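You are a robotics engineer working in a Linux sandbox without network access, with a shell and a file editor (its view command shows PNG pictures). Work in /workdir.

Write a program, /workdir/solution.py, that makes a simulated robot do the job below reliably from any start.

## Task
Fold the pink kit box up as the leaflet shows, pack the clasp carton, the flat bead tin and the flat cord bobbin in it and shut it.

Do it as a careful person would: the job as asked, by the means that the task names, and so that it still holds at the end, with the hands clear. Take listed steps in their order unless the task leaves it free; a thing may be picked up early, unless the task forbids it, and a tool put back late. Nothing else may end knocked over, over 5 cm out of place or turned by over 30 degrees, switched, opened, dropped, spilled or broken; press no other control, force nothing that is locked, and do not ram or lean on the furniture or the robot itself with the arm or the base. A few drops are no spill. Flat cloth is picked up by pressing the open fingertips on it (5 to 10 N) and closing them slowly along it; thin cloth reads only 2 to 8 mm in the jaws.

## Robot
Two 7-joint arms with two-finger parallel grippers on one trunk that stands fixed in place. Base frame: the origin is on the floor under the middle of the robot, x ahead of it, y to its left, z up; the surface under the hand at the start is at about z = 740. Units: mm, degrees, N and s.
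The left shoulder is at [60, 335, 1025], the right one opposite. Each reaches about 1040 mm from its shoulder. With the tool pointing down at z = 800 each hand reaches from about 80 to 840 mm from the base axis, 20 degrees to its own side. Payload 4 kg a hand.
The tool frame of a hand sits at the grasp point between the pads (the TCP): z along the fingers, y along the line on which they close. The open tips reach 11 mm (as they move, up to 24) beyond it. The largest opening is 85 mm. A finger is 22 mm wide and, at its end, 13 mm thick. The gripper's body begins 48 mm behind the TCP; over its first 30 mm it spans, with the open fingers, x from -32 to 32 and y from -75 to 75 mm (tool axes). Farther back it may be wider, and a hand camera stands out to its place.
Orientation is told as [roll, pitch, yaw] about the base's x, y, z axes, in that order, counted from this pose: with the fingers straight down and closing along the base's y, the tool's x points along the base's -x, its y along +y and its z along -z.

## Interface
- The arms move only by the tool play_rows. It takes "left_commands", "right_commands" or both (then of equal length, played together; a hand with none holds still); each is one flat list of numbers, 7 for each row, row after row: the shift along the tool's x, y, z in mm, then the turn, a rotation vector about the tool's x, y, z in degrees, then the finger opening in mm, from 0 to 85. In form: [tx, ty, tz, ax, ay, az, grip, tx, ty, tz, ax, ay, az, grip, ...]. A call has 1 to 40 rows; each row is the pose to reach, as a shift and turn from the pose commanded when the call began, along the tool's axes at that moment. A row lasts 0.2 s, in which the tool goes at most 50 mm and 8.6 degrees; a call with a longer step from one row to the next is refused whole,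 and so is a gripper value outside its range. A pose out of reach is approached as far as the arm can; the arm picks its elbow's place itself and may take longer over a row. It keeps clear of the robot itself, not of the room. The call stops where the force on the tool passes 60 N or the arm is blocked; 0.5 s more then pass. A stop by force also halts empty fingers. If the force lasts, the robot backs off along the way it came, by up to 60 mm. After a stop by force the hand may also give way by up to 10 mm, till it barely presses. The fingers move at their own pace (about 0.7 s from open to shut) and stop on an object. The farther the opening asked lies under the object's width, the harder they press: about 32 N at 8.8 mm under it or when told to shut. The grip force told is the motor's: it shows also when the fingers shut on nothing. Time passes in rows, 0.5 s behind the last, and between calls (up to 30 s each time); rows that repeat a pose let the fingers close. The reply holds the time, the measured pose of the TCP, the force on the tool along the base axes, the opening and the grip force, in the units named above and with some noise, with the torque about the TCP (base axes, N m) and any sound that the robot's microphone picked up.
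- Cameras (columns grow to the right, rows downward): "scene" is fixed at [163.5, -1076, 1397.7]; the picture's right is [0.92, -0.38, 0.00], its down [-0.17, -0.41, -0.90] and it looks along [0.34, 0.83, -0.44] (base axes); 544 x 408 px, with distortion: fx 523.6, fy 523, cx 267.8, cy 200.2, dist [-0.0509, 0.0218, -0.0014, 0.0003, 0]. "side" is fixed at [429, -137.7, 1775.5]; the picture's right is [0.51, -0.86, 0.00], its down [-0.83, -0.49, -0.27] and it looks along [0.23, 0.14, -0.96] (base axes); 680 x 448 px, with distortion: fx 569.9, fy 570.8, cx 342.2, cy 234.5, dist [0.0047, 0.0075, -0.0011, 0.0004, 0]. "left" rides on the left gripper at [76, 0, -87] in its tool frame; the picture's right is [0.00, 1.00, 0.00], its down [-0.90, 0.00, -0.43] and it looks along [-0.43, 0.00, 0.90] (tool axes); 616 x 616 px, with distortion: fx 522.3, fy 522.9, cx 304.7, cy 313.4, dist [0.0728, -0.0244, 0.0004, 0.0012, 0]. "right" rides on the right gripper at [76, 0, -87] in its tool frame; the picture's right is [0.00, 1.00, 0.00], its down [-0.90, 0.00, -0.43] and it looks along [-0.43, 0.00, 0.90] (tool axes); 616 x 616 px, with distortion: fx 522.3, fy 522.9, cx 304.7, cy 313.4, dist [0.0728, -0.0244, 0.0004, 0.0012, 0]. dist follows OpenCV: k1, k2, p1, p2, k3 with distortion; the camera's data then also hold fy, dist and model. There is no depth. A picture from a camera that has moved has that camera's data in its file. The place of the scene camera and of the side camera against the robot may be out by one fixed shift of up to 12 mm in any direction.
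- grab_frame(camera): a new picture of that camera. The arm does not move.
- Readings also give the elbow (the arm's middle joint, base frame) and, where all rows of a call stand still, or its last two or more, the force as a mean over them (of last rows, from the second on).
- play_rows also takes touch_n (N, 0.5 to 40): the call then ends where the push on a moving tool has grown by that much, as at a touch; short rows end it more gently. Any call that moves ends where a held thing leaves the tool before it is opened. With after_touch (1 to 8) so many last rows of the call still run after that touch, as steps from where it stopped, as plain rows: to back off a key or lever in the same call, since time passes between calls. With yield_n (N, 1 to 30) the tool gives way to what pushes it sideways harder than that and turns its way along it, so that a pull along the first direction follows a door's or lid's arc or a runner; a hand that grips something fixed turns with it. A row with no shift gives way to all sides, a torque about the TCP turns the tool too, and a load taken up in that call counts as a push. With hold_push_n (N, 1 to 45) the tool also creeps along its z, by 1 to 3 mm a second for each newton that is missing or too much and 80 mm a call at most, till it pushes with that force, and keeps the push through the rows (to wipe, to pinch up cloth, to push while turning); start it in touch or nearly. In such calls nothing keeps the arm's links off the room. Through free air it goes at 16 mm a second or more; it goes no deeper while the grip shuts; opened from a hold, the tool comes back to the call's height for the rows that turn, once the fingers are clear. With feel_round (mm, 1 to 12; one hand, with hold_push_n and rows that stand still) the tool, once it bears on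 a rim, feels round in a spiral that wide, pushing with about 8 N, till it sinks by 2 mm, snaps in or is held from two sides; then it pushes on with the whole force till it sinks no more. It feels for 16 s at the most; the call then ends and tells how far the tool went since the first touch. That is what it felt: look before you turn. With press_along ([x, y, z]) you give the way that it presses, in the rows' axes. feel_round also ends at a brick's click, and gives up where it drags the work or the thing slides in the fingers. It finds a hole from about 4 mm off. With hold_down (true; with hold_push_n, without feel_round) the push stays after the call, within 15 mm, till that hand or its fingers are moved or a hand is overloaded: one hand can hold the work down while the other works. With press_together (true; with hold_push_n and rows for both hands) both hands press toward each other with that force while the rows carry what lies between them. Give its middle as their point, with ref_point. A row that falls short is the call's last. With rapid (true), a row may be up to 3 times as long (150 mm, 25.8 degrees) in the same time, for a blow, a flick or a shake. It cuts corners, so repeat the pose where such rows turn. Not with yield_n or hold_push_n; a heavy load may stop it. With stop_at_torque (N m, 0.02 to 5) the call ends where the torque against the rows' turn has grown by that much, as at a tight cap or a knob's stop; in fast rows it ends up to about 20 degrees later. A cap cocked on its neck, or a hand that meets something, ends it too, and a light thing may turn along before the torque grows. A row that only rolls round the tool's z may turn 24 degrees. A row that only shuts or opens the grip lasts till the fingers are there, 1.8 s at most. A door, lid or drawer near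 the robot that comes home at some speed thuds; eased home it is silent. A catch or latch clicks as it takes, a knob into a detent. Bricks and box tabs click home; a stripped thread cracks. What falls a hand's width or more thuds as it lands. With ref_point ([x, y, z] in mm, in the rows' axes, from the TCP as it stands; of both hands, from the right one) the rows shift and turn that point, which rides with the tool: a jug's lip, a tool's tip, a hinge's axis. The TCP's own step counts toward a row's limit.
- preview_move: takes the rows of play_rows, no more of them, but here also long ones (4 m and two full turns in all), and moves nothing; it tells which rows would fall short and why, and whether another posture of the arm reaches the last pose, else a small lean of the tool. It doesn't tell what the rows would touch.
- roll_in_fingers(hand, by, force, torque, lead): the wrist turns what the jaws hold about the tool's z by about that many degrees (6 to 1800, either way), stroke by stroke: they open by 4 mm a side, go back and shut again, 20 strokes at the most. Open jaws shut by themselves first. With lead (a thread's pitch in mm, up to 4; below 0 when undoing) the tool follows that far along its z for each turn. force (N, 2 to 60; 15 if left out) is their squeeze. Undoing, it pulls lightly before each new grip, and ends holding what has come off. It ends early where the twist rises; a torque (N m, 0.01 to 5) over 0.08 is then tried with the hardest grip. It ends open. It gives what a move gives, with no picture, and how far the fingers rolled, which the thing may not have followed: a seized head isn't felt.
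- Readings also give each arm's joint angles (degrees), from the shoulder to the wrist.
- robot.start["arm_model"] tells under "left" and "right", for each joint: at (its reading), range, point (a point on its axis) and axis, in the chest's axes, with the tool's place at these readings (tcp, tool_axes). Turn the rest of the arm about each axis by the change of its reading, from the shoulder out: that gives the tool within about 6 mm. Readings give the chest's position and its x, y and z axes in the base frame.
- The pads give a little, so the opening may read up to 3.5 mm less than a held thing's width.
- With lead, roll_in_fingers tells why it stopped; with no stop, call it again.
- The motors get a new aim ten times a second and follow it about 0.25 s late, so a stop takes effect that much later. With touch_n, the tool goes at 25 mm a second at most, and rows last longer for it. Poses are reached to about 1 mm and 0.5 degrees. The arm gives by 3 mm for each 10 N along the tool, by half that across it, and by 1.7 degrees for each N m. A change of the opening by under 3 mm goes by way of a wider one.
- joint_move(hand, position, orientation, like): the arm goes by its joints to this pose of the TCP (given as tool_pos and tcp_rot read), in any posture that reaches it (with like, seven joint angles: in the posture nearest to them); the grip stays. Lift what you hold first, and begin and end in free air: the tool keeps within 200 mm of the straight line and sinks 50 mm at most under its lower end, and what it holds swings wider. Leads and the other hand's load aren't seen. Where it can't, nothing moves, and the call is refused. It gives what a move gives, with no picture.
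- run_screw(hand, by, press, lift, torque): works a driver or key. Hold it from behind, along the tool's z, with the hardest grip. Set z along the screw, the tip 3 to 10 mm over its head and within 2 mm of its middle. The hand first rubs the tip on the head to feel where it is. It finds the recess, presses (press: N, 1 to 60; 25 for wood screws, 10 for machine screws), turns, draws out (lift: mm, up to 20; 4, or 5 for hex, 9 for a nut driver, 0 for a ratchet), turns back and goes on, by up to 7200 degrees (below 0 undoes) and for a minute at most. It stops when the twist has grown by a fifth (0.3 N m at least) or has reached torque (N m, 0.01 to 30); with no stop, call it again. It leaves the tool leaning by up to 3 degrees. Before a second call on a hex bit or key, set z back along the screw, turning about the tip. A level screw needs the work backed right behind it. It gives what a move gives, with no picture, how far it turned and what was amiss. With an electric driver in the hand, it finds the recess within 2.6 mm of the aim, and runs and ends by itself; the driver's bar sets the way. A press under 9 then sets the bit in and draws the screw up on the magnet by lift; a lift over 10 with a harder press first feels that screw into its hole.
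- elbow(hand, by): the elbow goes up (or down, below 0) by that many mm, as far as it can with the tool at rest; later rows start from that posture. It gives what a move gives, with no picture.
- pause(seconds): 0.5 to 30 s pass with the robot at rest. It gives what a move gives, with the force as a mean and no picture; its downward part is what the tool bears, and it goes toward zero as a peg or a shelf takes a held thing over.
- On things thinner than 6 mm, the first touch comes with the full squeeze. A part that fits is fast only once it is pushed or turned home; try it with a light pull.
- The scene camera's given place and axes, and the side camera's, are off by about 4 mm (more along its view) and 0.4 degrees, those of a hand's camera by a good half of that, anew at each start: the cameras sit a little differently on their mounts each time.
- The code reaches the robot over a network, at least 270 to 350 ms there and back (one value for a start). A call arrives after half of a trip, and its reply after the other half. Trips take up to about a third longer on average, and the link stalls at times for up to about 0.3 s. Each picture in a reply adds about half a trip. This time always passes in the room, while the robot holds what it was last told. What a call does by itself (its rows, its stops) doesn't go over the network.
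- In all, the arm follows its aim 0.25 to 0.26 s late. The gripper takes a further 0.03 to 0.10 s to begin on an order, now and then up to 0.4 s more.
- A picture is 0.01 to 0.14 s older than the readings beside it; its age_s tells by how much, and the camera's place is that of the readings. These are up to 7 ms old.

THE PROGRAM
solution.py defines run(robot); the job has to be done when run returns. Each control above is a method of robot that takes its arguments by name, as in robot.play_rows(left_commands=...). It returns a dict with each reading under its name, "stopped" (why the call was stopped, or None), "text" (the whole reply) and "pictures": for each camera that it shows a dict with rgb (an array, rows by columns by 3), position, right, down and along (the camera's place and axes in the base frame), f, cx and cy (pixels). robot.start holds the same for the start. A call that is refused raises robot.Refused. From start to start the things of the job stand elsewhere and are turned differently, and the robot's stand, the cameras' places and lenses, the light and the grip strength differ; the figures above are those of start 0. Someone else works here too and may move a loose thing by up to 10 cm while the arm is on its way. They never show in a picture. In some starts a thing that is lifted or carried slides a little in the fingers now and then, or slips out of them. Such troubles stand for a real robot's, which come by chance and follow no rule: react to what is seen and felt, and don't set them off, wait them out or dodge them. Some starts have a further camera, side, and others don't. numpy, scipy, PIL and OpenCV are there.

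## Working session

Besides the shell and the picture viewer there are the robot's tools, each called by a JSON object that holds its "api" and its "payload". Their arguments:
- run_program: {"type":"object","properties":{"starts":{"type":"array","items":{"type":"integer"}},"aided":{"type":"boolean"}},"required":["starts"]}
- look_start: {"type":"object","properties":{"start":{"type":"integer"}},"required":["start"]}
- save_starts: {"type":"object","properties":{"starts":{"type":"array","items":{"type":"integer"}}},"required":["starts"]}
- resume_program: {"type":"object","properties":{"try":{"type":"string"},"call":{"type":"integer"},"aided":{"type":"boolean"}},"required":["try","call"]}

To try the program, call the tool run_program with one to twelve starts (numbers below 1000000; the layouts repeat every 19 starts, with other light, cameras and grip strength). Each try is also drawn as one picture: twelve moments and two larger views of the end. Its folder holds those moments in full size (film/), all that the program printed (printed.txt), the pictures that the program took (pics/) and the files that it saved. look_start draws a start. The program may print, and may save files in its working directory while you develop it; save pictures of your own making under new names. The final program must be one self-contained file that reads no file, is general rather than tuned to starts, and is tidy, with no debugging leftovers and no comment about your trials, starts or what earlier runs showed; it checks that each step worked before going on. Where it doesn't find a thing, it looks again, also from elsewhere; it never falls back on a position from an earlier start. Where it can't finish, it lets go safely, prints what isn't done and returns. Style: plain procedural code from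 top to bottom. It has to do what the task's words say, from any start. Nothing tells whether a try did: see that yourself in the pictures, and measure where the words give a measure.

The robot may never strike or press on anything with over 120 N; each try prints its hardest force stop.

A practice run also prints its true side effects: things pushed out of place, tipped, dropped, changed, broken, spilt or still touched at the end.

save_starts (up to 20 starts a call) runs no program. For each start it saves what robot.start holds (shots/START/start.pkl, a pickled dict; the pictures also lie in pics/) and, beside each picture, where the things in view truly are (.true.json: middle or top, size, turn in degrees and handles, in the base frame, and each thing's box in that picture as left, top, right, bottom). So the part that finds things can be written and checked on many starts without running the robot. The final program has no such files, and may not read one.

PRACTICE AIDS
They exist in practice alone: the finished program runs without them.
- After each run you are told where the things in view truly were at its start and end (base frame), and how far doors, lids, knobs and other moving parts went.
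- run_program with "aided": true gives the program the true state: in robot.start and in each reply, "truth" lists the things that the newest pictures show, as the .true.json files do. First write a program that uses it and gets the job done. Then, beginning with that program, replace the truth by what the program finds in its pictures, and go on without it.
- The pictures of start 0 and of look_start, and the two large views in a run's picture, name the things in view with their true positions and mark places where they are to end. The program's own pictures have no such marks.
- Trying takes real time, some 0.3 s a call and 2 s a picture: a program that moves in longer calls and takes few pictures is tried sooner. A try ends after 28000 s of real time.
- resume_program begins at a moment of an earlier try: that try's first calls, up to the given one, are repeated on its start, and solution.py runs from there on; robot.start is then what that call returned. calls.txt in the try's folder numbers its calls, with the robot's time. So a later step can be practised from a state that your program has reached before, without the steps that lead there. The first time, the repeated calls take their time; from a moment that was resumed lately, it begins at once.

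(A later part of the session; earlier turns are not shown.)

{"api": "run_program", "payload": {"starts": [74,60,58,61,62,63,67,69,70,73,53,38], "aided": true}}

```text
start 74: the program ran to its end; ended at 1303 s after 489 calls; force stops 0; side effects: none; picture: runs/050_start74/film.png
truly, at the start (base frame, mm): pink kit box middle [427.0, 38.0, 741.0], turned -53.0 degrees; clasp carton middle [690.0, -198.0, 748.0], turned -89.0 degrees; pink kit box inside top [431.0, 41.0, 743.0], turned -53.0 degrees; flat bead tin middle [506.0, -265.0, 748.0], turned -148.0 degrees; flat cord bobbin middle [565.0, 328.0, 748.0], turned -174.0 degrees; pink kit box left lid wing middle [504.0, 229.0, 741.0], turned to 0.0 degrees (shut 90.0, open 0.0); pink kit box left back ear middle [429.0, 182.0, 741.0], turned to 0.0 degrees (shut 90.0, open 0.0); pink kit box lid middle [568.0, 143.0, 741.0], turned to -0.0 degrees (shut 90.0, open 0.0); pink kit box back wall middle [499.0, 91.0, 741.0], turned to -0.0 degrees (shut 90.0, open 0.0); pink kit box tuck flap middle [635.0, 193.0, 741.0], turned to -0.0 degrees (shut 90.0, open 0.0); pink kit box left outer wall middle [351.0, 141.0, 741.0], turned to -0.0 degrees (shut 90.0, open 0.0); pink kit box left wall top middle [328.0, 172.0, 741.0], turned to 0.0 degrees (shut 90.0, open 0.0); pink kit box left inner wall middle [306.0, 201.0, 741.0], turned to 0.0 degrees (shut 90.0, open 0.0); pink kit box right lid wing middle [632.0, 57.0, 741.0], turned to 0.0 degrees (shut 90.0, open 0.0); pink kit box right inner wall middle [549.0, -124.0, 741.0], turned to 0.0 degrees (shut 90.0, open 0.0); pink kit box right back ear middle [565.0, -1.0, 741.0], turned to 0.0 degrees (shut 90.0, open 0.0)
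truly, at the end (base frame, mm): pink kit box middle [463.0, 26.0, 741.0], turned -92.0 degrees; clasp carton middle [440.0, 30.0, 751.0], turned 88.0 degrees; pink kit box inside top [467.0, 26.0, 743.0], turned -92.0 degrees; flat bead tin middle [489.0, -29.0, 751.0], turned -145.0 degrees; flat cord bobbin middle [488.0, 42.0, 751.0], turned -174.0 degrees; pink kit box left wall top middle [466.0, 116.0, 811.0], turned to 81.3 degrees (shut 90.0, open 0.0); pink kit box right wall top middle [460.0, -64.0, 810.0], turned to 91.2 degrees (shut 90.0, open 0.0); pink kit box right outer wall middle [460.0, -67.0, 776.0], turned to 89.6 degrees (shut 90.0, open 0.0); pink kit box left outer wall middle [466.0, 120.0, 776.0], turned to 89.7 degrees (shut 90.0, open 0.0); pink kit box right lid wing middle [462.0, -55.0, 783.0], turned to 92.6 degrees (shut 90.0, open 0.0); pink kit box left lid wing middle [468.0, 107.0, 783.0], turned to 91.5 degrees (shut 90.0, open 0.0); pink kit box right front ear middle [430.0, -63.0, 775.0], turned to 89.5 degrees (shut 90.0, open 0.0); pink kit box left inner wall middle [466.0, 112.0, 778.0], turned to 98.0 degrees (shut 90.0, open 0.0); pink kit box left front ear middle [436.0, 117.0, 775.0], turned to 89.5 degrees (shut 90.0, open 0.0); pink kit box right inner wall middle [460.0, -60.0, 776.0], turned to 88.2 degrees (shut 90.0, open 0.0); pink kit box right back ear middle [490.0, -65.0, 774.0], turned to 89.5 degrees (shut 90.0, open 0.0)
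truly, parts that move: pink kit box left lid wing turns from 90 (shut) to 0 (open) degrees: 0 at the start, 0 to 165.7 on the way, 91.5 at the end; pink kit box left back ear turns from 90 (shut) to 0 (open) degrees: 0 at the start, -25.4 to 161.1 on the way, 89.5 at the end; pink kit box lid turns from 90 (shut) to 0 (open) degrees: -0 at the start, -2.1 to 91.6 on the way, 91.6 at the end; pink kit box back wall turns from 90 (shut) to 0 (open) degrees: -0 at the start, -0 to 147.2 on the way, 90.9 at the end; pink kit box tuck flap turns from 90 (shut) to 0 (open) degrees: -0 at the start, -0 to 105.1 on the way, 88 at the end; pink kit box left outer wall turns from 90 (shut) to 0 (open) degrees: -0 at the start, -1 to 90.7 on the way, 89.7 at the end; pink kit box left wall top turns from 90 (shut) to 0 (open) degrees: 0 at the start, -1.1 to 93.5 on the way, 81.3 at the end; pink kit box left inner wall turns from 90 (shut) to 0 (open) degrees: 0 at the start, -0.1 to 109.3 on the way, 98 at the end
Done: the box is folded, packed and shut.

start 60: the program ran to its end; ended at 1258 s after 466 calls; force stops 0; side effects: none; picture: runs/050_start60/film.png
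truly, at the start (base frame, mm): pink kit box middle [418.0, -125.0, 741.0], turned -80.0 degrees; clasp carton middle [596.0, -345.0, 748.0], turned 156.0 degrees; pink kit box inside top [422.0, -125.0, 743.0], turned -80.0 degrees; flat bead tin middle [709.0, -220.0, 748.0], turned -113.0 degrees; flat cord bobbin middle [576.0, 147.0, 748.0], turned 82.0 degrees; pink kit box right inner wall middle [454.0, -325.0, 741.0], turned to 0.0 degrees (shut 90.0, open 0.0); pink kit box right wall top middle [448.0, -289.0, 741.0], turned to 0.0 degrees (shut 90.0, open 0.0); pink kit box left lid wing middle [572.0, 11.0, 741.0], turned to 0.0 degrees (shut 90.0, open 0.0); pink kit box right outer wall middle [441.0, -251.0, 741.0], turned to -0.0 degrees (shut 90.0, open 0.0); pink kit box left back ear middle [484.0, 2.0, 741.0], turned to 0.0 degrees (shut 90.0, open 0.0); pink kit box right front ear middle [353.0, -253.0, 741.0], turned to -0.0 degrees (shut 90.0, open 0.0); pink kit box right back ear middle [524.0, -222.0, 741.0], turned to 0.0 degrees (shut 90.0, open 0.0); pink kit box left wall top middle [389.0, 38.0, 741.0], turned to 0.0 degrees (shut 90.0, open 0.0); pink kit box left outer wall middle [396.0, 1.0, 741.0], turned to -0.0 degrees (shut 90.0, open 0.0); pink kit box lid middle [591.0, -95.0, 741.0], turned to -0.0 degrees (shut 90.0, open 0.0); pink kit box left inner wall middle [383.0, 74.0, 741.0], turned to 0.0 degrees (shut 90.0, open 0.0)
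truly, at the end (base frame, mm): pink kit box middle [479.0, 20.0, 741.0], turned -92.0 degrees; clasp carton middle [451.0, 19.0, 751.0], turned -91.0 degrees; pink kit box inside top [483.0, 20.0, 743.0], turned -92.0 degrees; flat bead tin middle [502.0, -35.0, 751.0], turned -114.0 degrees; flat cord bobbin middle [505.0, 35.0, 751.0], turned 81.0 degrees; pink kit box left wall top middle [482.0, 110.0, 811.0], turned to 87.2 degrees (shut 90.0, open 0.0); pink kit box right wall top middle [476.0, -70.0, 811.0], turned to 86.6 degrees (shut 90.0, open 0.0); pink kit box left outer wall middle [482.0, 113.0, 776.0], turned to 89.6 degrees (shut 90.0, open 0.0); pink kit box left lid wing middle [483.0, 101.0, 783.0], turned to 92.4 degrees (shut 90.0, open 0.0); pink kit box right outer wall middle [476.0, -74.0, 776.0], turned to 89.6 degrees (shut 90.0, open 0.0); pink kit box left front ear middle [452.0, 111.0, 775.0], turned to 89.5 degrees (shut 90.0, open 0.0); pink kit box left inner wall middle [482.0, 106.0, 777.0], turned to 92.2 degrees (shut 90.0, open 0.0); pink kit box right lid wing middle [478.0, -61.0, 783.0], turned to 92.0 degrees (shut 90.0, open 0.0); pink kit box right front ear middle [445.0, -69.0, 775.0], turned to 89.5 degrees (shut 90.0, open 0.0); pink kit box right inner wall middle [476.0, -67.0, 777.0], turned to 92.8 degrees (shut 90.0, open 0.0); pink kit box left back ear middle [511.0, 109.0, 774.0], turned to 89.5 degrees (shut 90.0, open 0.0)
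truly, parts that move: pink kit box right inner wall turns from 90 (shut) to 0 (open) degrees: 0 at the start, 0 to 110 on the way, 92.8 at the end; pink kit box right wall top turns from 90 (shut) to 0 (open) degrees: 0 at the start, -1 to 93 on the way, 86.6 at the end; pink kit box left lid wing turns from 90 (shut) to 0 (open) degrees: 0 at the start, 0 to 167.7 on the way, 92.4 at the end; pink kit box right outer wall turns from 90 (shut) to 0 (open) degrees: -0 at the start, -0.9 to 90.8 on the way, 89.6 at the end; pink kit box left back ear turns from 90 (shut) to 0 (open) degrees: 0 at the start, -25.9 to 163.1 on the way, 89.5 at the end; pink kit box right front ear turns from 90 (shut) to 0 (open) degrees: -0 at the start, -27.9 to 162 on the way, 89.5 at the end; pink kit box right back ear turns from 90 (shut) to 0 (open) degrees: 0 at the start, -25.9 to 160.4 on the way, 89.5 at the end; pink kit box left wall top turns from 90 (shut) to 0 (open) degrees: 0 at the start, -1.1 to 92.9 on the way, 87.2 at the end
Backing out: the thing slipped out of the fingers
Done: the box is folded, packed and shut.

start 58: the program ran to its end; ended at 1212 s after 450 calls; force stops 0; side effects: none; picture: runs/050_start58/film.png
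truly, at the start (base frame, mm): pink kit box middle [501.0, -43.0, 741.0], turned -77.0 degrees; clasp carton middle [748.0, -319.0, 748.0], turned -55.0 degrees; pink kit box inside top [505.0, -42.0, 743.0], turned -77.0 degrees; flat bead tin middle [666.0, -213.0, 748.0], turned -24.0 degrees; flat cord bobbin middle [580.0, 248.0, 748.0], turned -78.0 degrees; pink kit box left inner wall middle [456.0, 156.0, 741.0], turned to 0.0 degrees (shut 90.0, open 0.0); pink kit box left wall top middle [464.0, 119.0, 741.0], turned to 0.0 degrees (shut 90.0, open 0.0); pink kit box left outer wall middle [473.0, 82.0, 741.0], turned to -0.0 degrees (shut 90.0, open 0.0); pink kit box left back ear middle [561.0, 88.0, 741.0], turned to 0.0 degrees (shut 90.0, open 0.0); pink kit box right inner wall middle [546.0, -241.0, 741.0], turned to 0.0 degrees (shut 90.0, open 0.0); pink kit box left lid wing middle [648.0, 101.0, 741.0], turned to 0.0 degrees (shut 90.0, open 0.0); pink kit box right wall top middle [538.0, -204.0, 741.0], turned to 0.0 degrees (shut 90.0, open 0.0); pink kit box right front ear middle [441.0, -173.0, 741.0], turned to -0.0 degrees (shut 90.0, open 0.0); pink kit box right outer wall middle [529.0, -167.0, 741.0], turned to -0.0 degrees (shut 90.0, open 0.0); pink kit box left front ear middle [391.0, 49.0, 741.0], turned to -0.0 degrees (shut 90.0, open 0.0); pink kit box back wall middle [587.0, -23.0, 741.0], turned to -0.0 degrees (shut 90.0, open 0.0)
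truly, at the end (base frame, mm): pink kit box middle [463.0, 26.0, 741.0], turned -90.0 degrees; clasp carton middle [434.0, 27.0, 751.0], turned 89.0 degrees; pink kit box inside top [467.0, 26.0, 743.0], turned -90.0 degrees; flat bead tin middle [488.0, -29.0, 751.0], turned -23.0 degrees; flat cord bobbin middle [487.0, 43.0, 751.0], turned -78.0 degrees; pink kit box right wall top middle [462.0, -64.0, 811.0], turned to 86.2 degrees (shut 90.0, open 0.0); pink kit box left wall top middle [464.0, 117.0, 811.0], turned to 86.9 degrees (shut 90.0, open 0.0); pink kit box right outer wall middle [462.0, -67.0, 776.0], turned to 89.6 degrees (shut 90.0, open 0.0); pink kit box left outer wall middle [464.0, 120.0, 776.0], turned to 89.6 degrees (shut 90.0, open 0.0); pink kit box right lid wing middle [464.0, -55.0, 783.0], turned to 90.8 degrees (shut 90.0, open 0.0); pink kit box right front ear middle [432.0, -63.0, 775.0], turned to 89.7 degrees (shut 90.0, open 0.0); pink kit box left lid wing middle [466.0, 107.0, 783.0], turned to 92.1 degrees (shut 90.0, open 0.0); pink kit box right inner wall middle [462.0, -60.0, 777.0], turned to 93.2 degrees (shut 90.0, open 0.0); pink kit box left front ear middle [433.0, 117.0, 775.0], turned to 89.5 degrees (shut 90.0, open 0.0); pink kit box left inner wall middle [464.0, 113.0, 777.0], turned to 92.5 degrees (shut 90.0, open 0.0); pink kit box right back ear middle [492.0, -64.0, 774.0], turned to 89.5 degrees (shut 90.0, open 0.0)
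truly, parts that move: pink kit box left inner wall turns from 90 (shut) to 0 (open) degrees: 0 at the start, -0.1 to 109.4 on the way, 92.5 at the end; pink kit box left wall top turns from 90 (shut) to 0 (open) degrees: 0 at the start, -1.1 to 92.2 on the way, 86.9 at the end; pink kit box left outer wall turns from 90 (shut) to 0 (open) degrees: -0 at the start, -1.1 to 90.7 on the way, 89.6 at the end; pink kit box left back ear turns from 90 (shut) to 0 (open) degrees: 0 at the start, -26 to 159.2 on the way, 89.5 at the end; pink kit box right inner wall turns from 90 (shut) to 0 (open) degrees: 0 at the start, 0 to 109.3 on the way, 93.2 at the end; pink kit box left lid wing turns from 90 (shut) to 0 (open) degrees: 0 at the start, 0 to 166.1 on the way, 92.1 at the end; pink kit box right wall top turns from 90 (shut) to 0 (open) degrees: 0 at the start, -1.1 to 92.4 on the way, 86.2 at the end; pink kit box right front ear turns from 90 (shut) to 0 (open) degrees: -0 at the start, -29.5 to 162.9 on the way, 89.7 at the end
Done: the box is folded, packed and shut.

start 61: the program ran to its end; ended at 1186 s after 459 calls; force stops 0; side effects: none; picture: runs/050_start61/film.png
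truly, at the start (base frame, mm): pink kit box middle [451.0, 54.0, 741.0], turned -82.0 degrees; clasp carton middle [778.0, -283.0, 748.0], turned 3.0 degrees; pink kit box inside top [455.0, 54.0, 743.0], turned -82.0 degrees; flat bead tin middle [603.0, -129.0, 748.0], turned 0.0 degrees; flat cord bobbin middle [658.0, 294.0, 748.0], turned 162.0 degrees; pink kit box left inner wall middle [423.0, 255.0, 741.0], turned to 0.0 degrees (shut 90.0, open 0.0); pink kit box left wall top middle [428.0, 218.0, 741.0], turned to 0.0 degrees (shut 90.0, open 0.0); pink kit box left back ear middle [522.0, 179.0, 741.0], turned to 0.0 degrees (shut 90.0, open 0.0); pink kit box left outer wall middle [434.0, 180.0, 741.0], turned to -0.0 degrees (shut 90.0, open 0.0); pink kit box right inner wall middle [480.0, -148.0, 741.0], turned to 0.0 degrees (shut 90.0, open 0.0); pink kit box left lid wing middle [610.0, 185.0, 741.0], turned to 0.0 degrees (shut 90.0, open 0.0); pink kit box right wall top middle [475.0, -111.0, 741.0], turned to 0.0 degrees (shut 90.0, open 0.0); pink kit box right outer wall middle [469.0, -73.0, 741.0], turned to -0.0 degrees (shut 90.0, open 0.0); pink kit box right front ear middle [381.0, -71.0, 741.0], turned to -0.0 degrees (shut 90.0, open 0.0); pink kit box left front ear middle [349.0, 154.0, 741.0], turned to -0.0 degrees (shut 90.0, open 0.0); pink kit box back wall middle [539.0, 66.0, 741.0], turned to -0.0 degrees (shut 90.0, open 0.0)
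truly, at the end (base frame, mm): pink kit box middle [468.0, 21.0, 741.0], turned -88.0 degrees; clasp carton middle [440.0, 19.0, 751.0], turned 93.0 degrees; pink kit box inside top [472.0, 21.0, 743.0], turned -88.0 degrees; flat bead tin middle [494.0, -33.0, 751.0], turned -5.0 degrees; flat cord bobbin middle [493.0, 39.0, 751.0], turned 163.0 degrees; pink kit box right wall top middle [471.0, -69.0, 811.0], turned to 85.5 degrees (shut 90.0, open 0.0); pink kit box left wall top middle [464.0, 111.0, 811.0], turned to 89.5 degrees (shut 90.0, open 0.0); pink kit box right outer wall middle [472.0, -72.0, 776.0], turned to 89.6 degrees (shut 90.0, open 0.0); pink kit box left outer wall middle [464.0, 114.0, 776.0], turned to 89.6 degrees (shut 90.0, open 0.0); pink kit box right lid wing middle [476.0, -61.0, 783.0], turned to 90.0 degrees (shut 90.0, open 0.0); pink kit box left lid wing middle [470.0, 103.0, 783.0], turned to 90.8 degrees (shut 90.0, open 0.0); pink kit box left front ear middle [435.0, 110.0, 774.0], turned to 89.5 degrees (shut 90.0, open 0.0); pink kit box right inner wall middle [471.0, -65.0, 777.0], turned to 93.9 degrees (shut 90.0, open 0.0); pink kit box right front ear middle [442.0, -70.0, 774.0], turned to 89.5 degrees (shut 90.0, open 0.0); pink kit box left inner wall middle [465.0, 107.0, 777.0], turned to 89.9 degrees (shut 90.0, open 0.0); pink kit box right back ear middle [502.0, -68.0, 775.0], turned to 89.6 degrees (shut 90.0, open 0.0)
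truly, parts that move: pink kit box left inner wall turns from 90 (shut) to 0 (open) degrees: 0 at the start, -0.1 to 109.8 on the way, 89.9 at the end; pink kit box left wall top turns from 90 (shut) to 0 (open) degrees: 0 at the start, -1.1 to 92.3 on the way, 89.5 at the end; pink kit box left back ear turns from 90 (shut) to 0 (open) degrees: 0 at the start, -24.7 to 161.6 on the way, 89.5 at the end; pink kit box left outer wall turns from 90 (shut) to 0 (open) degrees: -0 at the start, -0.9 to 90.6 on the way, 89.6 at the end; pink kit box right inner wall turns from 90 (shut) to 0 (open) degrees: 0 at the start, 0 to 109.8 on the way, 93.9 at the end; pink kit box left lid wing turns from 90 (shut) to 0 (open) degrees: 0 at the start, 0 to 164.6 on the way, 90.8 at the end; pink kit box right wall top turns from 90 (shut) to 0 (open) degrees: 0 at the start, -1.1 to 92.3 on the way, 85.5 at the end; pink kit box right outer wall turns from 90 (shut) to 0 (open) degrees: -0 at the start, -0.9 to 90.6 on the way, 89.6 at the end
Done: the box is folded, packed and shut.

start 62: the program ran to its end; ended at 1197 s after 450 calls; force stops 0; side effects: none; picture: runs/050_start62/film.png
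truly, at the start (base frame, mm): pink kit box middle [481.0, 94.0, 741.0], turned -92.0 degrees; clasp carton middle [715.0, -235.0, 748.0], turned 102.0 degrees; pink kit box inside top [485.0, 93.0, 743.0], turned -92.0 degrees; flat bead tin middle [611.0, -175.0, 748.0], turned 90.0 degrees; flat cord bobbin middle [755.0, 236.0, 748.0], turned -169.0 degrees; pink kit box right inner wall middle [475.0, -109.0, 741.0], turned to 0.0 degrees (shut 90.0, open 0.0); pink kit box right wall top middle [476.0, -72.0, 741.0], turned to 0.0 degrees (shut 90.0, open 0.0); pink kit box left front ear middle [397.0, 210.0, 741.0], turned to -0.0 degrees (shut 90.0, open 0.0); pink kit box right outer wall middle [478.0, -34.0, 741.0], turned to -0.0 degrees (shut 90.0, open 0.0); pink kit box left outer wall middle [485.0, 222.0, 741.0], turned to -0.0 degrees (shut 90.0, open 0.0); pink kit box front wall middle [393.0, 96.0, 741.0], turned to 0.0 degrees (shut 90.0, open 0.0); pink kit box right back ear middle [565.0, -23.0, 741.0], turned to 0.0 degrees (shut 90.0, open 0.0); pink kit box left wall top middle [486.0, 259.0, 741.0], turned to 0.0 degrees (shut 90.0, open 0.0); pink kit box left inner wall middle [487.0, 297.0, 741.0], turned to 0.0 degrees (shut 90.0, open 0.0); pink kit box left back ear middle [571.0, 205.0, 741.0], turned to 0.0 degrees (shut 90.0, open 0.0); pink kit box right front ear middle [391.0, -18.0, 741.0], turned to -0.0 degrees (shut 90.0, open 0.0)
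truly, at the end (base frame, mm): pink kit box middle [465.0, 24.0, 741.0], turned -93.0 degrees; clasp carton middle [442.0, 26.0, 751.0], turned -94.0 degrees; pink kit box inside top [469.0, 24.0, 743.0], turned -93.0 degrees; flat bead tin middle [489.0, -33.0, 751.0], turned 92.0 degrees; flat cord bobbin middle [490.0, 40.0, 751.0], turned -170.0 degrees; pink kit box right wall top middle [461.0, -66.0, 811.0], turned to 87.3 degrees (shut 90.0, open 0.0); pink kit box left wall top middle [470.0, 114.0, 811.0], turned to 87.9 degrees (shut 90.0, open 0.0); pink kit box right outer wall middle [461.0, -69.0, 776.0], turned to 89.6 degrees (shut 90.0, open 0.0); pink kit box right lid wing middle [463.0, -58.0, 783.0], turned to 90.4 degrees (shut 90.0, open 0.0); pink kit box left outer wall middle [470.0, 118.0, 776.0], turned to 89.6 degrees (shut 90.0, open 0.0); pink kit box right front ear middle [430.0, -64.0, 775.0], turned to 89.6 degrees (shut 90.0, open 0.0); pink kit box right inner wall middle [461.0, -62.0, 777.0], turned to 92.1 degrees (shut 90.0, open 0.0); pink kit box left lid wing middle [471.0, 105.0, 783.0], turned to 93.0 degrees (shut 90.0, open 0.0); pink kit box left front ear middle [440.0, 116.0, 775.0], turned to 89.5 degrees (shut 90.0, open 0.0); pink kit box left inner wall middle [470.0, 111.0, 777.0], turned to 91.5 degrees (shut 90.0, open 0.0); pink kit box right back ear middle [490.0, -67.0, 774.0], turned to 89.5 degrees (shut 90.0, open 0.0)
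truly, parts that move: pink kit box right inner wall turns from 90 (shut) to 0 (open) degrees: 0 at the start, 0 to 109.4 on the way, 92.1 at the end; pink kit box right wall top turns from 90 (shut) to 0 (open) degrees: 0 at the start, -1.1 to 93.6 on the way, 87.3 at the end; pink kit box left front ear turns from 90 (shut) to 0 (open) degrees: -0 at the start, -32 to 160.7 on the way, 89.5 at the end; pink kit box right outer wall turns from 90 (shut) to 0 (open) degrees: -0 at the start, -0.8 to 90.7 on the way, 89.6 at the end; pink kit box left outer wall turns from 90 (shut) to 0 (open) degrees: -0 at the start, -1 to 90.6 on the way, 89.6 at the end; pink kit box front wall turns from 90 (shut) to 0 (open) degrees: 0 at the start, -0.1 to 148.3 on the way, 89.4 at the end; pink kit box right back ear turns from 90 (shut) to 0 (open) degrees: 0 at the start, -24.7 to 161.1 on the way, 89.5 at the end; pink kit box left wall top turns from 90 (shut) to 0 (open) degrees: 0 at the start, -1 to 93.1 on the way, 87.9 at the end
Done: the box is folded, packed and shut.

start 63: the program ran to its end; ended at 291 s after 116 calls; force stops 0; side effects: none; picture: runs/050_start63/film.png
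truly, at the start (base frame, mm): pink kit box middle [466.0, -116.0, 741.0], turned -72.0 degrees; clasp carton middle [642.0, -368.0, 748.0], turned -39.0 degrees; pink kit box inside top [470.0, -115.0, 743.0], turned -72.0 degrees; flat bead tin middle [664.0, -226.0, 748.0], turned -46.0 degrees; flat cord bobbin middle [674.0, 368.0, 748.0], turned 26.0 degrees; pink kit box right inner wall middle [529.0, -310.0, 741.0], turned to 0.0 degrees (shut 90.0, open 0.0); pink kit box right wall top middle [517.0, -274.0, 741.0], turned to 0.0 degrees (shut 90.0, open 0.0); pink kit box right outer wall middle [506.0, -238.0, 741.0], turned to -0.0 degrees (shut 90.0, open 0.0); pink kit box right back ear middle [584.0, -198.0, 741.0], turned to 0.0 degrees (shut 90.0, open 0.0); pink kit box right front ear middle [418.0, -252.0, 741.0], turned to -0.0 degrees (shut 90.0, open 0.0); pink kit box right lid wing middle [666.0, -165.0, 741.0], turned to 0.0 degrees (shut 90.0, open 0.0); pink kit box back wall middle [551.0, -89.0, 741.0], turned to -0.0 degrees (shut 90.0, open 0.0); pink kit box left inner wall middle [404.0, 77.0, 741.0], turned to 0.0 degrees (shut 90.0, open 0.0); pink kit box front wall middle [382.0, -143.0, 741.0], turned to 0.0 degrees (shut 90.0, open 0.0); pink kit box left wall top middle [415.0, 41.0, 741.0], turned to 0.0 degrees (shut 90.0, open 0.0); pink kit box lid middle [633.0, -63.0, 741.0], turned to -0.0 degrees (shut 90.0, open 0.0)
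truly, at the end (base frame, mm): pink kit box middle [455.0, 25.0, 768.0], turned -91.0 degrees; clasp carton middle [642.0, -368.0, 748.0], turned -39.0 degrees; pink kit box inside top [459.0, 25.0, 768.0], turned -91.0 degrees; flat bead tin middle [688.0, -269.0, 748.0], turned -47.0 degrees; flat cord bobbin middle [674.0, 368.0, 748.0], turned 26.0 degrees; pink kit box left front ear middle [414.0, 139.0, 828.0], turned to -11.7 degrees (shut 90.0, open 0.0); pink kit box right front ear middle [410.0, -88.0, 828.0], turned to -11.7 degrees (shut 90.0, open 0.0); pink kit box front wall middle [417.0, 25.0, 828.0], turned to 76.8 degrees (shut 90.0, open 0.0); pink kit box left outer wall middle [457.0, 153.0, 768.0], turned to 0.0 degrees (shut 90.0, open 0.0); pink kit box right outer wall middle [452.0, -103.0, 768.0], turned to 0.0 degrees (shut 90.0, open 0.0); pink kit box right wall top middle [452.0, -141.0, 768.0], turned to 0.9 degrees (shut 90.0, open 0.0); pink kit box left wall top middle [457.0, 190.0, 768.0], turned to 0.0 degrees (shut 90.0, open 0.0); pink kit box right inner wall middle [452.0, -178.0, 769.0], turned to 0.1 degrees (shut 90.0, open 0.0); pink kit box left inner wall middle [458.0, 228.0, 768.0], turned to -0.0 degrees (shut 90.0, open 0.0); pink kit box right back ear middle [533.0, -91.0, 742.0], turned to 0.1 degrees (shut 90.0, open 0.0); pink kit box left back ear middle [537.0, 137.0, 742.0], turned to 0.0 degrees (shut 90.0, open 0.0)
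truly, parts that move: pink kit box right inner wall turns from 90 (shut) to 0 (open) degrees: 0 at the start, 0 to 0.1 on the way, 0.1 at the end; pink kit box right wall top turns from 90 (shut) to 0 (open) degrees: 0 at the start, 0 to 1 on the way, 0.9 at the end; pink kit box right outer wall turns from 90 (shut) to 0 (open) degrees: -0 at the start, -0 to 0.3 on the way, 0 at the end; pink kit box right back ear turns from 90 (shut) to 0 (open) degrees: 0 at the start, 0 to 0.1 on the way, 0.1 at the end; pink kit box right front ear turns from 90 (shut) to 0 (open) degrees: -0 at the start, -27.9 to 0.1 on the way, -11.7 at the end; pink kit box right lid wing turns from 90 (shut) to 0 (open) degrees: 0 at the start, 0 to 0.1 on the way, 0.1 at the end; pink kit box back wall turns from 90 (shut) to 0 (open) degrees: -0 at the start, -0 to 90.4 on the way, 28.8 at the end; pink kit box left inner wall turns from 90 (shut) to 0 (open) degrees: 0 at the start, 0 to 0 on the way, -0 at the end
Stopped, because the box could not be made out. Not done: folding the box up, packing the clasp carton, packing the flat bead tin, packing the flat cord bobbin, shutting the box.

start 67: the program ran to its end; ended at 1214 s after 460 calls; force stops 0; side effects: none; picture: runs/050_start67/film.png
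truly, at the start (base frame, mm): pink kit box middle [467.0, -32.0, 741.0], turned -80.0 degrees; clasp carton middle [636.0, -222.0, 748.0], turned 5.0 degrees; pink kit box inside top [471.0, -32.0, 743.0], turned -80.0 degrees; flat bead tin middle [599.0, -291.0, 748.0], turned 12.0 degrees; flat cord bobbin middle [584.0, 289.0, 748.0], turned -66.0 degrees; pink kit box left inner wall middle [431.0, 167.0, 741.0], turned to 0.0 degrees (shut 90.0, open 0.0); pink kit box left back ear middle [532.0, 95.0, 741.0], turned to 0.0 degrees (shut 90.0, open 0.0); pink kit box left wall top middle [437.0, 131.0, 741.0], turned to 0.0 degrees (shut 90.0, open 0.0); pink kit box left outer wall middle [444.0, 94.0, 741.0], turned to -0.0 degrees (shut 90.0, open 0.0); pink kit box left lid wing middle [620.0, 104.0, 741.0], turned to 0.0 degrees (shut 90.0, open 0.0); pink kit box right inner wall middle [503.0, -232.0, 741.0], turned to 0.0 degrees (shut 90.0, open 0.0); pink kit box left front ear middle [361.0, 64.0, 741.0], turned to -0.0 degrees (shut 90.0, open 0.0); pink kit box right wall top middle [496.0, -196.0, 741.0], turned to 0.0 degrees (shut 90.0, open 0.0); pink kit box back wall middle [554.0, -17.0, 741.0], turned to -0.0 degrees (shut 90.0, open 0.0); pink kit box right outer wall middle [489.0, -158.0, 741.0], turned to -0.0 degrees (shut 90.0, open 0.0); pink kit box lid middle [639.0, -2.0, 741.0], turned to -0.0 degrees (shut 90.0, open 0.0)
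truly, at the end (base frame, mm): pink kit box middle [459.0, 18.0, 741.0], turned -89.0 degrees; clasp carton middle [431.0, 19.0, 751.0], turned 91.0 degrees; pink kit box inside top [463.0, 18.0, 743.0], turned -89.0 degrees; flat bead tin middle [485.0, -35.0, 751.0], turned 9.0 degrees; flat cord bobbin middle [481.0, 37.0, 751.0], turned -68.0 degrees; pink kit box left wall top middle [457.0, 108.0, 811.0], turned to 86.8 degrees (shut 90.0, open 0.0); pink kit box right wall top middle [460.0, -72.0, 811.0], turned to 89.0 degrees (shut 90.0, open 0.0); pink kit box left outer wall middle [457.0, 112.0, 776.0], turned to 89.6 degrees (shut 90.0, open 0.0); pink kit box right outer wall middle [461.0, -75.0, 776.0], turned to 89.6 degrees (shut 90.0, open 0.0); pink kit box left lid wing middle [459.0, 99.0, 783.0], turned to 91.8 degrees (shut 90.0, open 0.0); pink kit box right lid wing middle [462.0, -63.0, 783.0], turned to 92.9 degrees (shut 90.0, open 0.0); pink kit box right front ear middle [430.0, -73.0, 775.0], turned to 89.7 degrees (shut 90.0, open 0.0); pink kit box left front ear middle [426.0, 108.0, 775.0], turned to 89.5 degrees (shut 90.0, open 0.0); pink kit box left inner wall middle [457.0, 104.0, 777.0], turned to 92.6 degrees (shut 90.0, open 0.0); pink kit box right inner wall middle [460.0, -68.0, 777.0], turned to 90.4 degrees (shut 90.0, open 0.0); pink kit box left back ear middle [486.0, 109.0, 774.0], turned to 89.5 degrees (shut 90.0, open 0.0)
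truly, parts that move: pink kit box left inner wall turns from 90 (shut) to 0 (open) degrees: 0 at the start, -0.1 to 108.9 on the way, 92.6 at the end; pink kit box left back ear turns from 90 (shut) to 0 (open) degrees: 0 at the start, -26.1 to 160.8 on the way, 89.5 at the end; pink kit box left wall top turns from 90 (shut) to 0 (open) degrees: 0 at the start, -1 to 90.7 on the way, 86.8 at the end; pink kit box left outer wall turns from 90 (shut) to 0 (open) degrees: -0 at the start, -1 to 91.2 on the way, 89.6 at the end; pink kit box left lid wing turns from 90 (shut) to 0 (open) degrees: 0 at the start, 0 to 166.2 on the way, 91.8 at the end; pink kit box right inner wall turns from 90 (shut) to 0 (open) degrees: 0 at the start, 0 to 108.9 on the way, 90.4 at the end; pink kit box left front ear turns from 90 (shut) to 0 (open) degrees: -0 at the start, -30 to 163.1 on the way, 89.5 at the end; pink kit box right wall top turns from 90 (shut) to 0 (open) degrees: 0 at the start, -1.1 to 90.8 on the way, 89 at the end
Done: the box is folded, packed and shut.

start 69: the program ran to its end; ended at 1203 s after 437 calls; force stops 0; side effects: none; picture: runs/050_start69/film.png
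truly, at the start (base frame, mm): pink kit box middle [454.0, -139.0, 741.0], turned -91.0 degrees; clasp carton middle [753.0, -335.0, 748.0], turned 72.0 degrees; pink kit box inside top [458.0, -139.0, 743.0], turned -91.0 degrees; flat bead tin middle [609.0, -382.0, 748.0], turned -41.0 degrees; flat cord bobbin middle [644.0, 102.0, 748.0], turned -70.0 degrees; pink kit box left front ear middle [369.0, -24.0, 741.0], turned to -0.0 degrees (shut 90.0, open 0.0); pink kit box left wall top middle [457.0, 27.0, 741.0], turned to 0.0 degrees (shut 90.0, open 0.0); pink kit box left inner wall middle [458.0, 64.0, 741.0], turned to 0.0 degrees (shut 90.0, open 0.0); pink kit box left outer wall middle [456.0, -11.0, 741.0], turned to -0.0 degrees (shut 90.0, open 0.0); pink kit box right inner wall middle [451.0, -342.0, 741.0], turned to 0.0 degrees (shut 90.0, open 0.0); pink kit box front wall middle [366.0, -138.0, 741.0], turned to -0.0 degrees (shut 90.0, open 0.0); pink kit box right wall top middle [451.0, -305.0, 741.0], turned to 0.0 degrees (shut 90.0, open 0.0); pink kit box left back ear middle [543.0, -27.0, 741.0], turned to 0.0 degrees (shut 90.0, open 0.0); pink kit box right outer wall middle [452.0, -267.0, 741.0], turned to -0.0 degrees (shut 90.0, open 0.0); pink kit box right back ear middle [539.0, -255.0, 741.0], turned to 0.0 degrees (shut 90.0, open 0.0); pink kit box right front ear middle [365.0, -252.0, 741.0], turned to -0.0 degrees (shut 90.0, open 0.0)
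truly, at the end (base frame, mm): pink kit box middle [456.0, 5.0, 741.0], turned -92.0 degrees; clasp carton middle [430.0, 7.0, 751.0], turned 88.0 degrees; pink kit box inside top [460.0, 5.0, 743.0], turned -92.0 degrees; flat bead tin middle [480.0, -51.0, 751.0], turned -39.0 degrees; flat cord bobbin middle [480.0, 22.0, 751.0], turned -71.0 degrees; pink kit box right wall top middle [454.0, -85.0, 811.0], turned to 82.3 degrees (shut 90.0, open 0.0); pink kit box left wall top middle [459.0, 95.0, 811.0], turned to 83.6 degrees (shut 90.0, open 0.0); pink kit box right outer wall middle [454.0, -88.0, 776.0], turned to 89.7 degrees (shut 90.0, open 0.0); pink kit box left outer wall middle [459.0, 98.0, 776.0], turned to 89.6 degrees (shut 90.0, open 0.0); pink kit box right lid wing middle [456.0, -77.0, 783.0], turned to 90.5 degrees (shut 90.0, open 0.0); pink kit box right front ear middle [423.0, -84.0, 775.0], turned to 89.7 degrees (shut 90.0, open 0.0); pink kit box left lid wing middle [461.0, 86.0, 783.0], turned to 92.3 degrees (shut 90.0, open 0.0); pink kit box right inner wall middle [454.0, -81.0, 777.0], turned to 97.1 degrees (shut 90.0, open 0.0); pink kit box left front ear middle [429.0, 96.0, 775.0], turned to 89.5 degrees (shut 90.0, open 0.0); pink kit box left inner wall middle [459.0, 91.0, 777.0], turned to 95.8 degrees (shut 90.0, open 0.0); pink kit box right back ear middle [483.0, -86.0, 774.0], turned to 89.5 degrees (shut 90.0, open 0.0)
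truly, parts that move: pink kit box left front ear turns from 90 (shut) to 0 (open) degrees: -0 at the start, -27.9 to 165.5 on the way, 89.5 at the end; pink kit box left wall top turns from 90 (shut) to 0 (open) degrees: 0 at the start, -1 to 87 on the way, 83.6 at the end; pink kit box left inner wall turns from 90 (shut) to 0 (open) degrees: 0 at the start, 0 to 109.7 on the way, 95.8 at the end; pink kit box left outer wall turns from 90 (shut) to 0 (open) degrees: -0 at the start, -1.1 to 91 on the way, 89.6 at the end; pink kit box right inner wall turns from 90 (shut) to 0 (open) degrees: 0 at the start, 0 to 110 on the way, 97.1 at the end; pink kit box front wall turns from 90 (shut) to 0 (open) degrees: -0 at the start, -0.1 to 147.1 on the way, 89.4 at the end; pink kit box right wall top turns from 90 (shut) to 0 (open) degrees: 0 at the start, -1.1 to 86.9 on the way, 82.3 at the end; pink kit box left back ear turns from 90 (shut) to 0 (open) degrees: 0 at the start, -26.7 to 161.1 on the way, 89.5 at the end
Done: the box is folded, packed and shut.

start 70: the program ran to its end; ended at 1153 s after 445 calls; force stops 0; side effects: none; picture: runs/050_start70/film.png
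truly, at the start (base frame, mm): pink kit box middle [500.0, 36.0, 741.0], turned -86.0 degrees; clasp carton middle [644.0, -313.0, 748.0], turned -121.0 degrees; pink kit box inside top [504.0, 36.0, 743.0], turned -86.0 degrees; flat bead tin middle [766.0, -217.0, 748.0], turned -59.0 degrees; flat cord bobbin middle [590.0, 268.0, 748.0], turned -104.0 degrees; pink kit box left outer wall middle [491.0, 164.0, 741.0], turned to -0.0 degrees (shut 90.0, open 0.0); pink kit box left wall top middle [489.0, 202.0, 741.0], turned to 0.0 degrees (shut 90.0, open 0.0); pink kit box left inner wall middle [486.0, 239.0, 741.0], turned to 0.0 degrees (shut 90.0, open 0.0); pink kit box left back ear middle [579.0, 155.0, 741.0], turned to 0.0 degrees (shut 90.0, open 0.0); pink kit box left front ear middle [405.0, 144.0, 741.0], turned to -0.0 degrees (shut 90.0, open 0.0); pink kit box left lid wing middle [667.0, 155.0, 741.0], turned to 0.0 degrees (shut 90.0, open 0.0); pink kit box back wall middle [588.0, 42.0, 741.0], turned to -0.0 degrees (shut 90.0, open 0.0); pink kit box front wall middle [412.0, 30.0, 741.0], turned to 0.0 degrees (shut 90.0, open 0.0); pink kit box lid middle [675.0, 48.0, 741.0], turned to -0.0 degrees (shut 90.0, open 0.0); pink kit box right inner wall middle [513.0, -167.0, 741.0], turned to 0.0 degrees (shut 90.0, open 0.0); pink kit box right wall top middle [510.0, -129.0, 741.0], turned to 0.0 degrees (shut 90.0, open 0.0)
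truly, at the end (base frame, mm): pink kit box middle [454.0, 23.0, 741.0], turned -90.0 degrees; clasp carton middle [427.0, 24.0, 751.0], turned -91.0 degrees; pink kit box inside top [458.0, 23.0, 743.0], turned -90.0 degrees; flat bead tin middle [477.0, -33.0, 751.0], turned -59.0 degrees; flat cord bobbin middle [480.0, 39.0, 751.0], turned -105.0 degrees; pink kit box right wall top middle [453.0, -67.0, 811.0], turned to 90.2 degrees (shut 90.0, open 0.0); pink kit box left wall top middle [454.0, 113.0, 811.0], turned to 89.5 degrees (shut 90.0, open 0.0); pink kit box right outer wall middle [453.0, -71.0, 776.0], turned to 89.6 degrees (shut 90.0, open 0.0); pink kit box right lid wing middle [455.0, -59.0, 783.0], turned to 90.4 degrees (shut 90.0, open 0.0); pink kit box left outer wall middle [454.0, 116.0, 776.0], turned to 89.6 degrees (shut 90.0, open 0.0); pink kit box right front ear middle [423.0, -67.0, 775.0], turned to 89.5 degrees (shut 90.0, open 0.0); pink kit box left lid wing middle [456.0, 105.0, 783.0], turned to 90.5 degrees (shut 90.0, open 0.0); pink kit box right inner wall middle [453.0, -63.0, 777.0], turned to 89.2 degrees (shut 90.0, open 0.0); pink kit box left front ear middle [424.0, 113.0, 775.0], turned to 89.5 degrees (shut 90.0, open 0.0); pink kit box left inner wall middle [454.0, 109.0, 777.0], turned to 89.9 degrees (shut 90.0, open 0.0); pink kit box right back ear middle [483.0, -67.0, 774.0], turned to 89.5 degrees (shut 90.0, open 0.0)
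truly, parts that move: pink kit box left outer wall turns from 90 (shut) to 0 (open) degrees: -0 at the start, -0.9 to 90.6 on the way, 89.6 at the end; pink kit box left wall top turns from 90 (shut) to 0 (open) degrees: 0 at the start, -1 to 93.9 on the way, 89.5 at the end; pink kit box left inner wall turns from 90 (shut) to 0 (open) degrees: 0 at the start, -0.2 to 108.9 on the way, 89.9 at the end; pink kit box left back ear turns from 90 (shut) to 0 (open) degrees: 0 at the start, -26.3 to 159.7 on the way, 89.5 at the end; pink kit box left front ear turns from 90 (shut) to 0 (open) degrees: -0 at the start, -34.4 to 160.8 on the way, 89.5 at the end; pink kit box left lid wing turns from 90 (shut) to 0 (open) degrees: 0 at the start, 0 to 164 on the way, 90.5 at the end; pink kit box back wall turns from 90 (shut) to 0 (open) degrees: -0 at the start, -0 to 147.5 on the way, 91 at the end; pink kit box front wall turns from 90 (shut) to 0 (open) degrees: 0 at the start, -0.1 to 148.8 on the way, 89.4 at the end
Done: the box is folded, packed and shut.

start 73: the program ran to its end; ended at 1211 s after 458 calls; force stops 0; side effects: none; picture: runs/050_start73/film.png
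truly, at the start (base frame, mm): pink kit box middle [500.0, -37.0, 741.0], turned -99.0 degrees; clasp carton middle [594.0, -298.0, 748.0], turned 12.0 degrees; pink kit box inside top [504.0, -38.0, 743.0], turned -99.0 degrees; flat bead tin middle [768.0, -211.0, 748.0], turned 147.0 degrees; flat cord bobbin middle [697.0, 232.0, 748.0], turned -42.0 degrees; pink kit box left front ear middle [431.0, 88.0, 741.0], turned to -0.0 degrees (shut 90.0, open 0.0); pink kit box left outer wall middle [519.0, 89.0, 741.0], turned to -0.0 degrees (shut 90.0, open 0.0); pink kit box left wall top middle [525.0, 127.0, 741.0], turned to 0.0 degrees (shut 90.0, open 0.0); pink kit box left inner wall middle [531.0, 163.0, 741.0], turned to 0.0 degrees (shut 90.0, open 0.0); pink kit box right inner wall middle [469.0, -238.0, 741.0], turned to 0.0 degrees (shut 90.0, open 0.0); pink kit box front wall middle [413.0, -24.0, 741.0], turned to 0.0 degrees (shut 90.0, open 0.0); pink kit box right wall top middle [475.0, -201.0, 741.0], turned to 0.0 degrees (shut 90.0, open 0.0); pink kit box right outer wall middle [480.0, -164.0, 741.0], turned to -0.0 degrees (shut 90.0, open 0.0); pink kit box left back ear middle [603.0, 62.0, 741.0], turned to 0.0 degrees (shut 90.0, open 0.0); pink kit box right back ear middle [569.0, -163.0, 741.0], turned to 0.0 degrees (shut 90.0, open 0.0); pink kit box right front ear middle [397.0, -137.0, 741.0], turned to -0.0 degrees (shut 90.0, open 0.0)
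truly, at the end (base frame, mm): pink kit box middle [457.0, 17.0, 741.0], turned -92.0 degrees; clasp carton middle [430.0, 19.0, 751.0], turned 88.0 degrees; pink kit box inside top [461.0, 17.0, 743.0], turned -92.0 degrees; flat bead tin middle [480.0, -38.0, 751.0], turned 141.0 degrees; flat cord bobbin middle [482.0, 34.0, 751.0], turned -45.0 degrees; pink kit box right wall top middle [454.0, -73.0, 811.0], turned to 88.4 degrees (shut 90.0, open 0.0); pink kit box left wall top middle [461.0, 108.0, 811.0], turned to 84.4 degrees (shut 90.0, open 0.0); pink kit box right outer wall middle [454.0, -76.0, 776.0], turned to 89.6 degrees (shut 90.0, open 0.0); pink kit box right lid wing middle [456.0, -64.0, 783.0], turned to 91.1 degrees (shut 90.0, open 0.0); pink kit box left outer wall middle [461.0, 111.0, 776.0], turned to 89.6 degrees (shut 90.0, open 0.0); pink kit box right front ear middle [423.0, -71.0, 775.0], turned to 89.6 degrees (shut 90.0, open 0.0); pink kit box left lid wing middle [462.0, 99.0, 783.0], turned to 90.5 degrees (shut 90.0, open 0.0); pink kit box right inner wall middle [454.0, -69.0, 777.0], turned to 91.0 degrees (shut 90.0, open 0.0); pink kit box left front ear middle [431.0, 109.0, 775.0], turned to 89.5 degrees (shut 90.0, open 0.0); pink kit box left inner wall middle [461.0, 104.0, 777.0], turned to 94.9 degrees (shut 90.0, open 0.0); pink kit box right back ear middle [483.0, -74.0, 774.0], turned to 89.5 degrees (shut 90.0, open 0.0)
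truly, parts that move: pink kit box left front ear turns from 90 (shut) to 0 (open) degrees: -0 at the start, -27.9 to 159.6 on the way, 89.5 at the end; pink kit box left outer wall turns from 90 (shut) to 0 (open) degrees: -0 at the start, -1 to 90.6 on the way, 89.6 at the end; pink kit box left wall top turns from 90 (shut) to 0 (open) degrees: 0 at the start, -1.1 to 92.1 on the way, 84.4 at the end; pink kit box left inner wall turns from 90 (shut) to 0 (open) degrees: 0 at the start, -0.1 to 109.5 on the way, 94.9 at the end; pink kit box right inner wall turns from 90 (shut) to 0 (open) degrees: 0 at the start, 0 to 109.6 on the way, 91 at the end; pink kit box front wall turns from 90 (shut) to 0 (open) degrees: 0 at the start, -0.1 to 147.3 on the way, 89.4 at the end; pink kit box right wall top turns from 90 (shut) to 0 (open) degrees: 0 at the start, -1.1 to 92.6 on the way, 88.4 at the end; pink kit box right outer wall turns from 90 (shut) to 0 (open) degrees: -0 at the start, -0.9 to 90.7 on the way, 89.6 at the end
Done: the box is folded, packed and shut.

start 53: the program ran to its end; ended at 1232 s after 464 calls; force stops 0; side effects: none; picture: runs/050_start53/film.png
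truly, at the start (base frame, mm): pink kit box middle [546.0, -5.0, 741.0], turned 55.0 degrees; clasp carton middle [707.0, -230.0, 748.0], turned 85.0 degrees; pink kit box inside top [543.0, -3.0, 743.0], turned 55.0 degrees; flat bead tin middle [702.0, -77.0, 748.0], turned -75.0 degrees; flat cord bobbin middle [671.0, 327.0, 748.0], turned 160.0 degrees; pink kit box right lid wing middle [465.0, 184.0, 741.0], turned to 0.0 degrees (shut 90.0, open 0.0); pink kit box right back ear middle [541.0, 138.0, 741.0], turned to 0.0 degrees (shut 90.0, open 0.0); pink kit box lid middle [403.0, 96.0, 741.0], turned to -0.0 degrees (shut 90.0, open 0.0); pink kit box right outer wall middle [620.0, 99.0, 741.0], turned to -0.0 degrees (shut 90.0, open 0.0); pink kit box right wall top middle [642.0, 130.0, 741.0], turned to 0.0 degrees (shut 90.0, open 0.0); pink kit box back wall middle [473.0, 46.0, 741.0], turned to -0.0 degrees (shut 90.0, open 0.0); pink kit box right inner wall middle [663.0, 160.0, 741.0], turned to 0.0 degrees (shut 90.0, open 0.0); pink kit box left front ear middle [551.0, -149.0, 741.0], turned to -0.0 degrees (shut 90.0, open 0.0); pink kit box tuck flap middle [335.0, 144.0, 741.0], turned to -0.0 degrees (shut 90.0, open 0.0); pink kit box left inner wall middle [428.0, -171.0, 741.0], turned to 0.0 degrees (shut 90.0, open 0.0); pink kit box left wall top middle [450.0, -141.0, 741.0], turned to 0.0 degrees (shut 90.0, open 0.0)
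truly, at the end (base frame, mm): pink kit box middle [461.0, 24.0, 741.0], turned -91.0 degrees; clasp carton middle [434.0, 25.0, 751.0], turned 88.0 degrees; pink kit box inside top [465.0, 24.0, 743.0], turned -91.0 degrees; flat bead tin middle [487.0, -31.0, 751.0], turned -76.0 degrees; flat cord bobbin middle [486.0, 42.0, 751.0], turned 159.0 degrees; pink kit box left wall top middle [463.0, 115.0, 811.0], turned to 86.2 degrees (shut 90.0, open 0.0); pink kit box right wall top middle [460.0, -66.0, 811.0], turned to 88.8 degrees (shut 90.0, open 0.0); pink kit box left outer wall middle [463.0, 118.0, 776.0], turned to 89.6 degrees (shut 90.0, open 0.0); pink kit box right outer wall middle [460.0, -69.0, 776.0], turned to 89.6 degrees (shut 90.0, open 0.0); pink kit box left lid wing middle [465.0, 106.0, 783.0], turned to 91.7 degrees (shut 90.0, open 0.0); pink kit box right lid wing middle [462.0, -57.0, 783.0], turned to 91.8 degrees (shut 90.0, open 0.0); pink kit box left front ear middle [433.0, 115.0, 775.0], turned to 89.5 degrees (shut 90.0, open 0.0); pink kit box left inner wall middle [463.0, 111.0, 777.0], turned to 93.2 degrees (shut 90.0, open 0.0); pink kit box right front ear middle [429.0, -65.0, 775.0], turned to 89.6 degrees (shut 90.0, open 0.0); pink kit box right inner wall middle [460.0, -62.0, 777.0], turned to 90.6 degrees (shut 90.0, open 0.0); pink kit box left back ear middle [492.0, 114.0, 774.0], turned to 89.5 degrees (shut 90.0, open 0.0)
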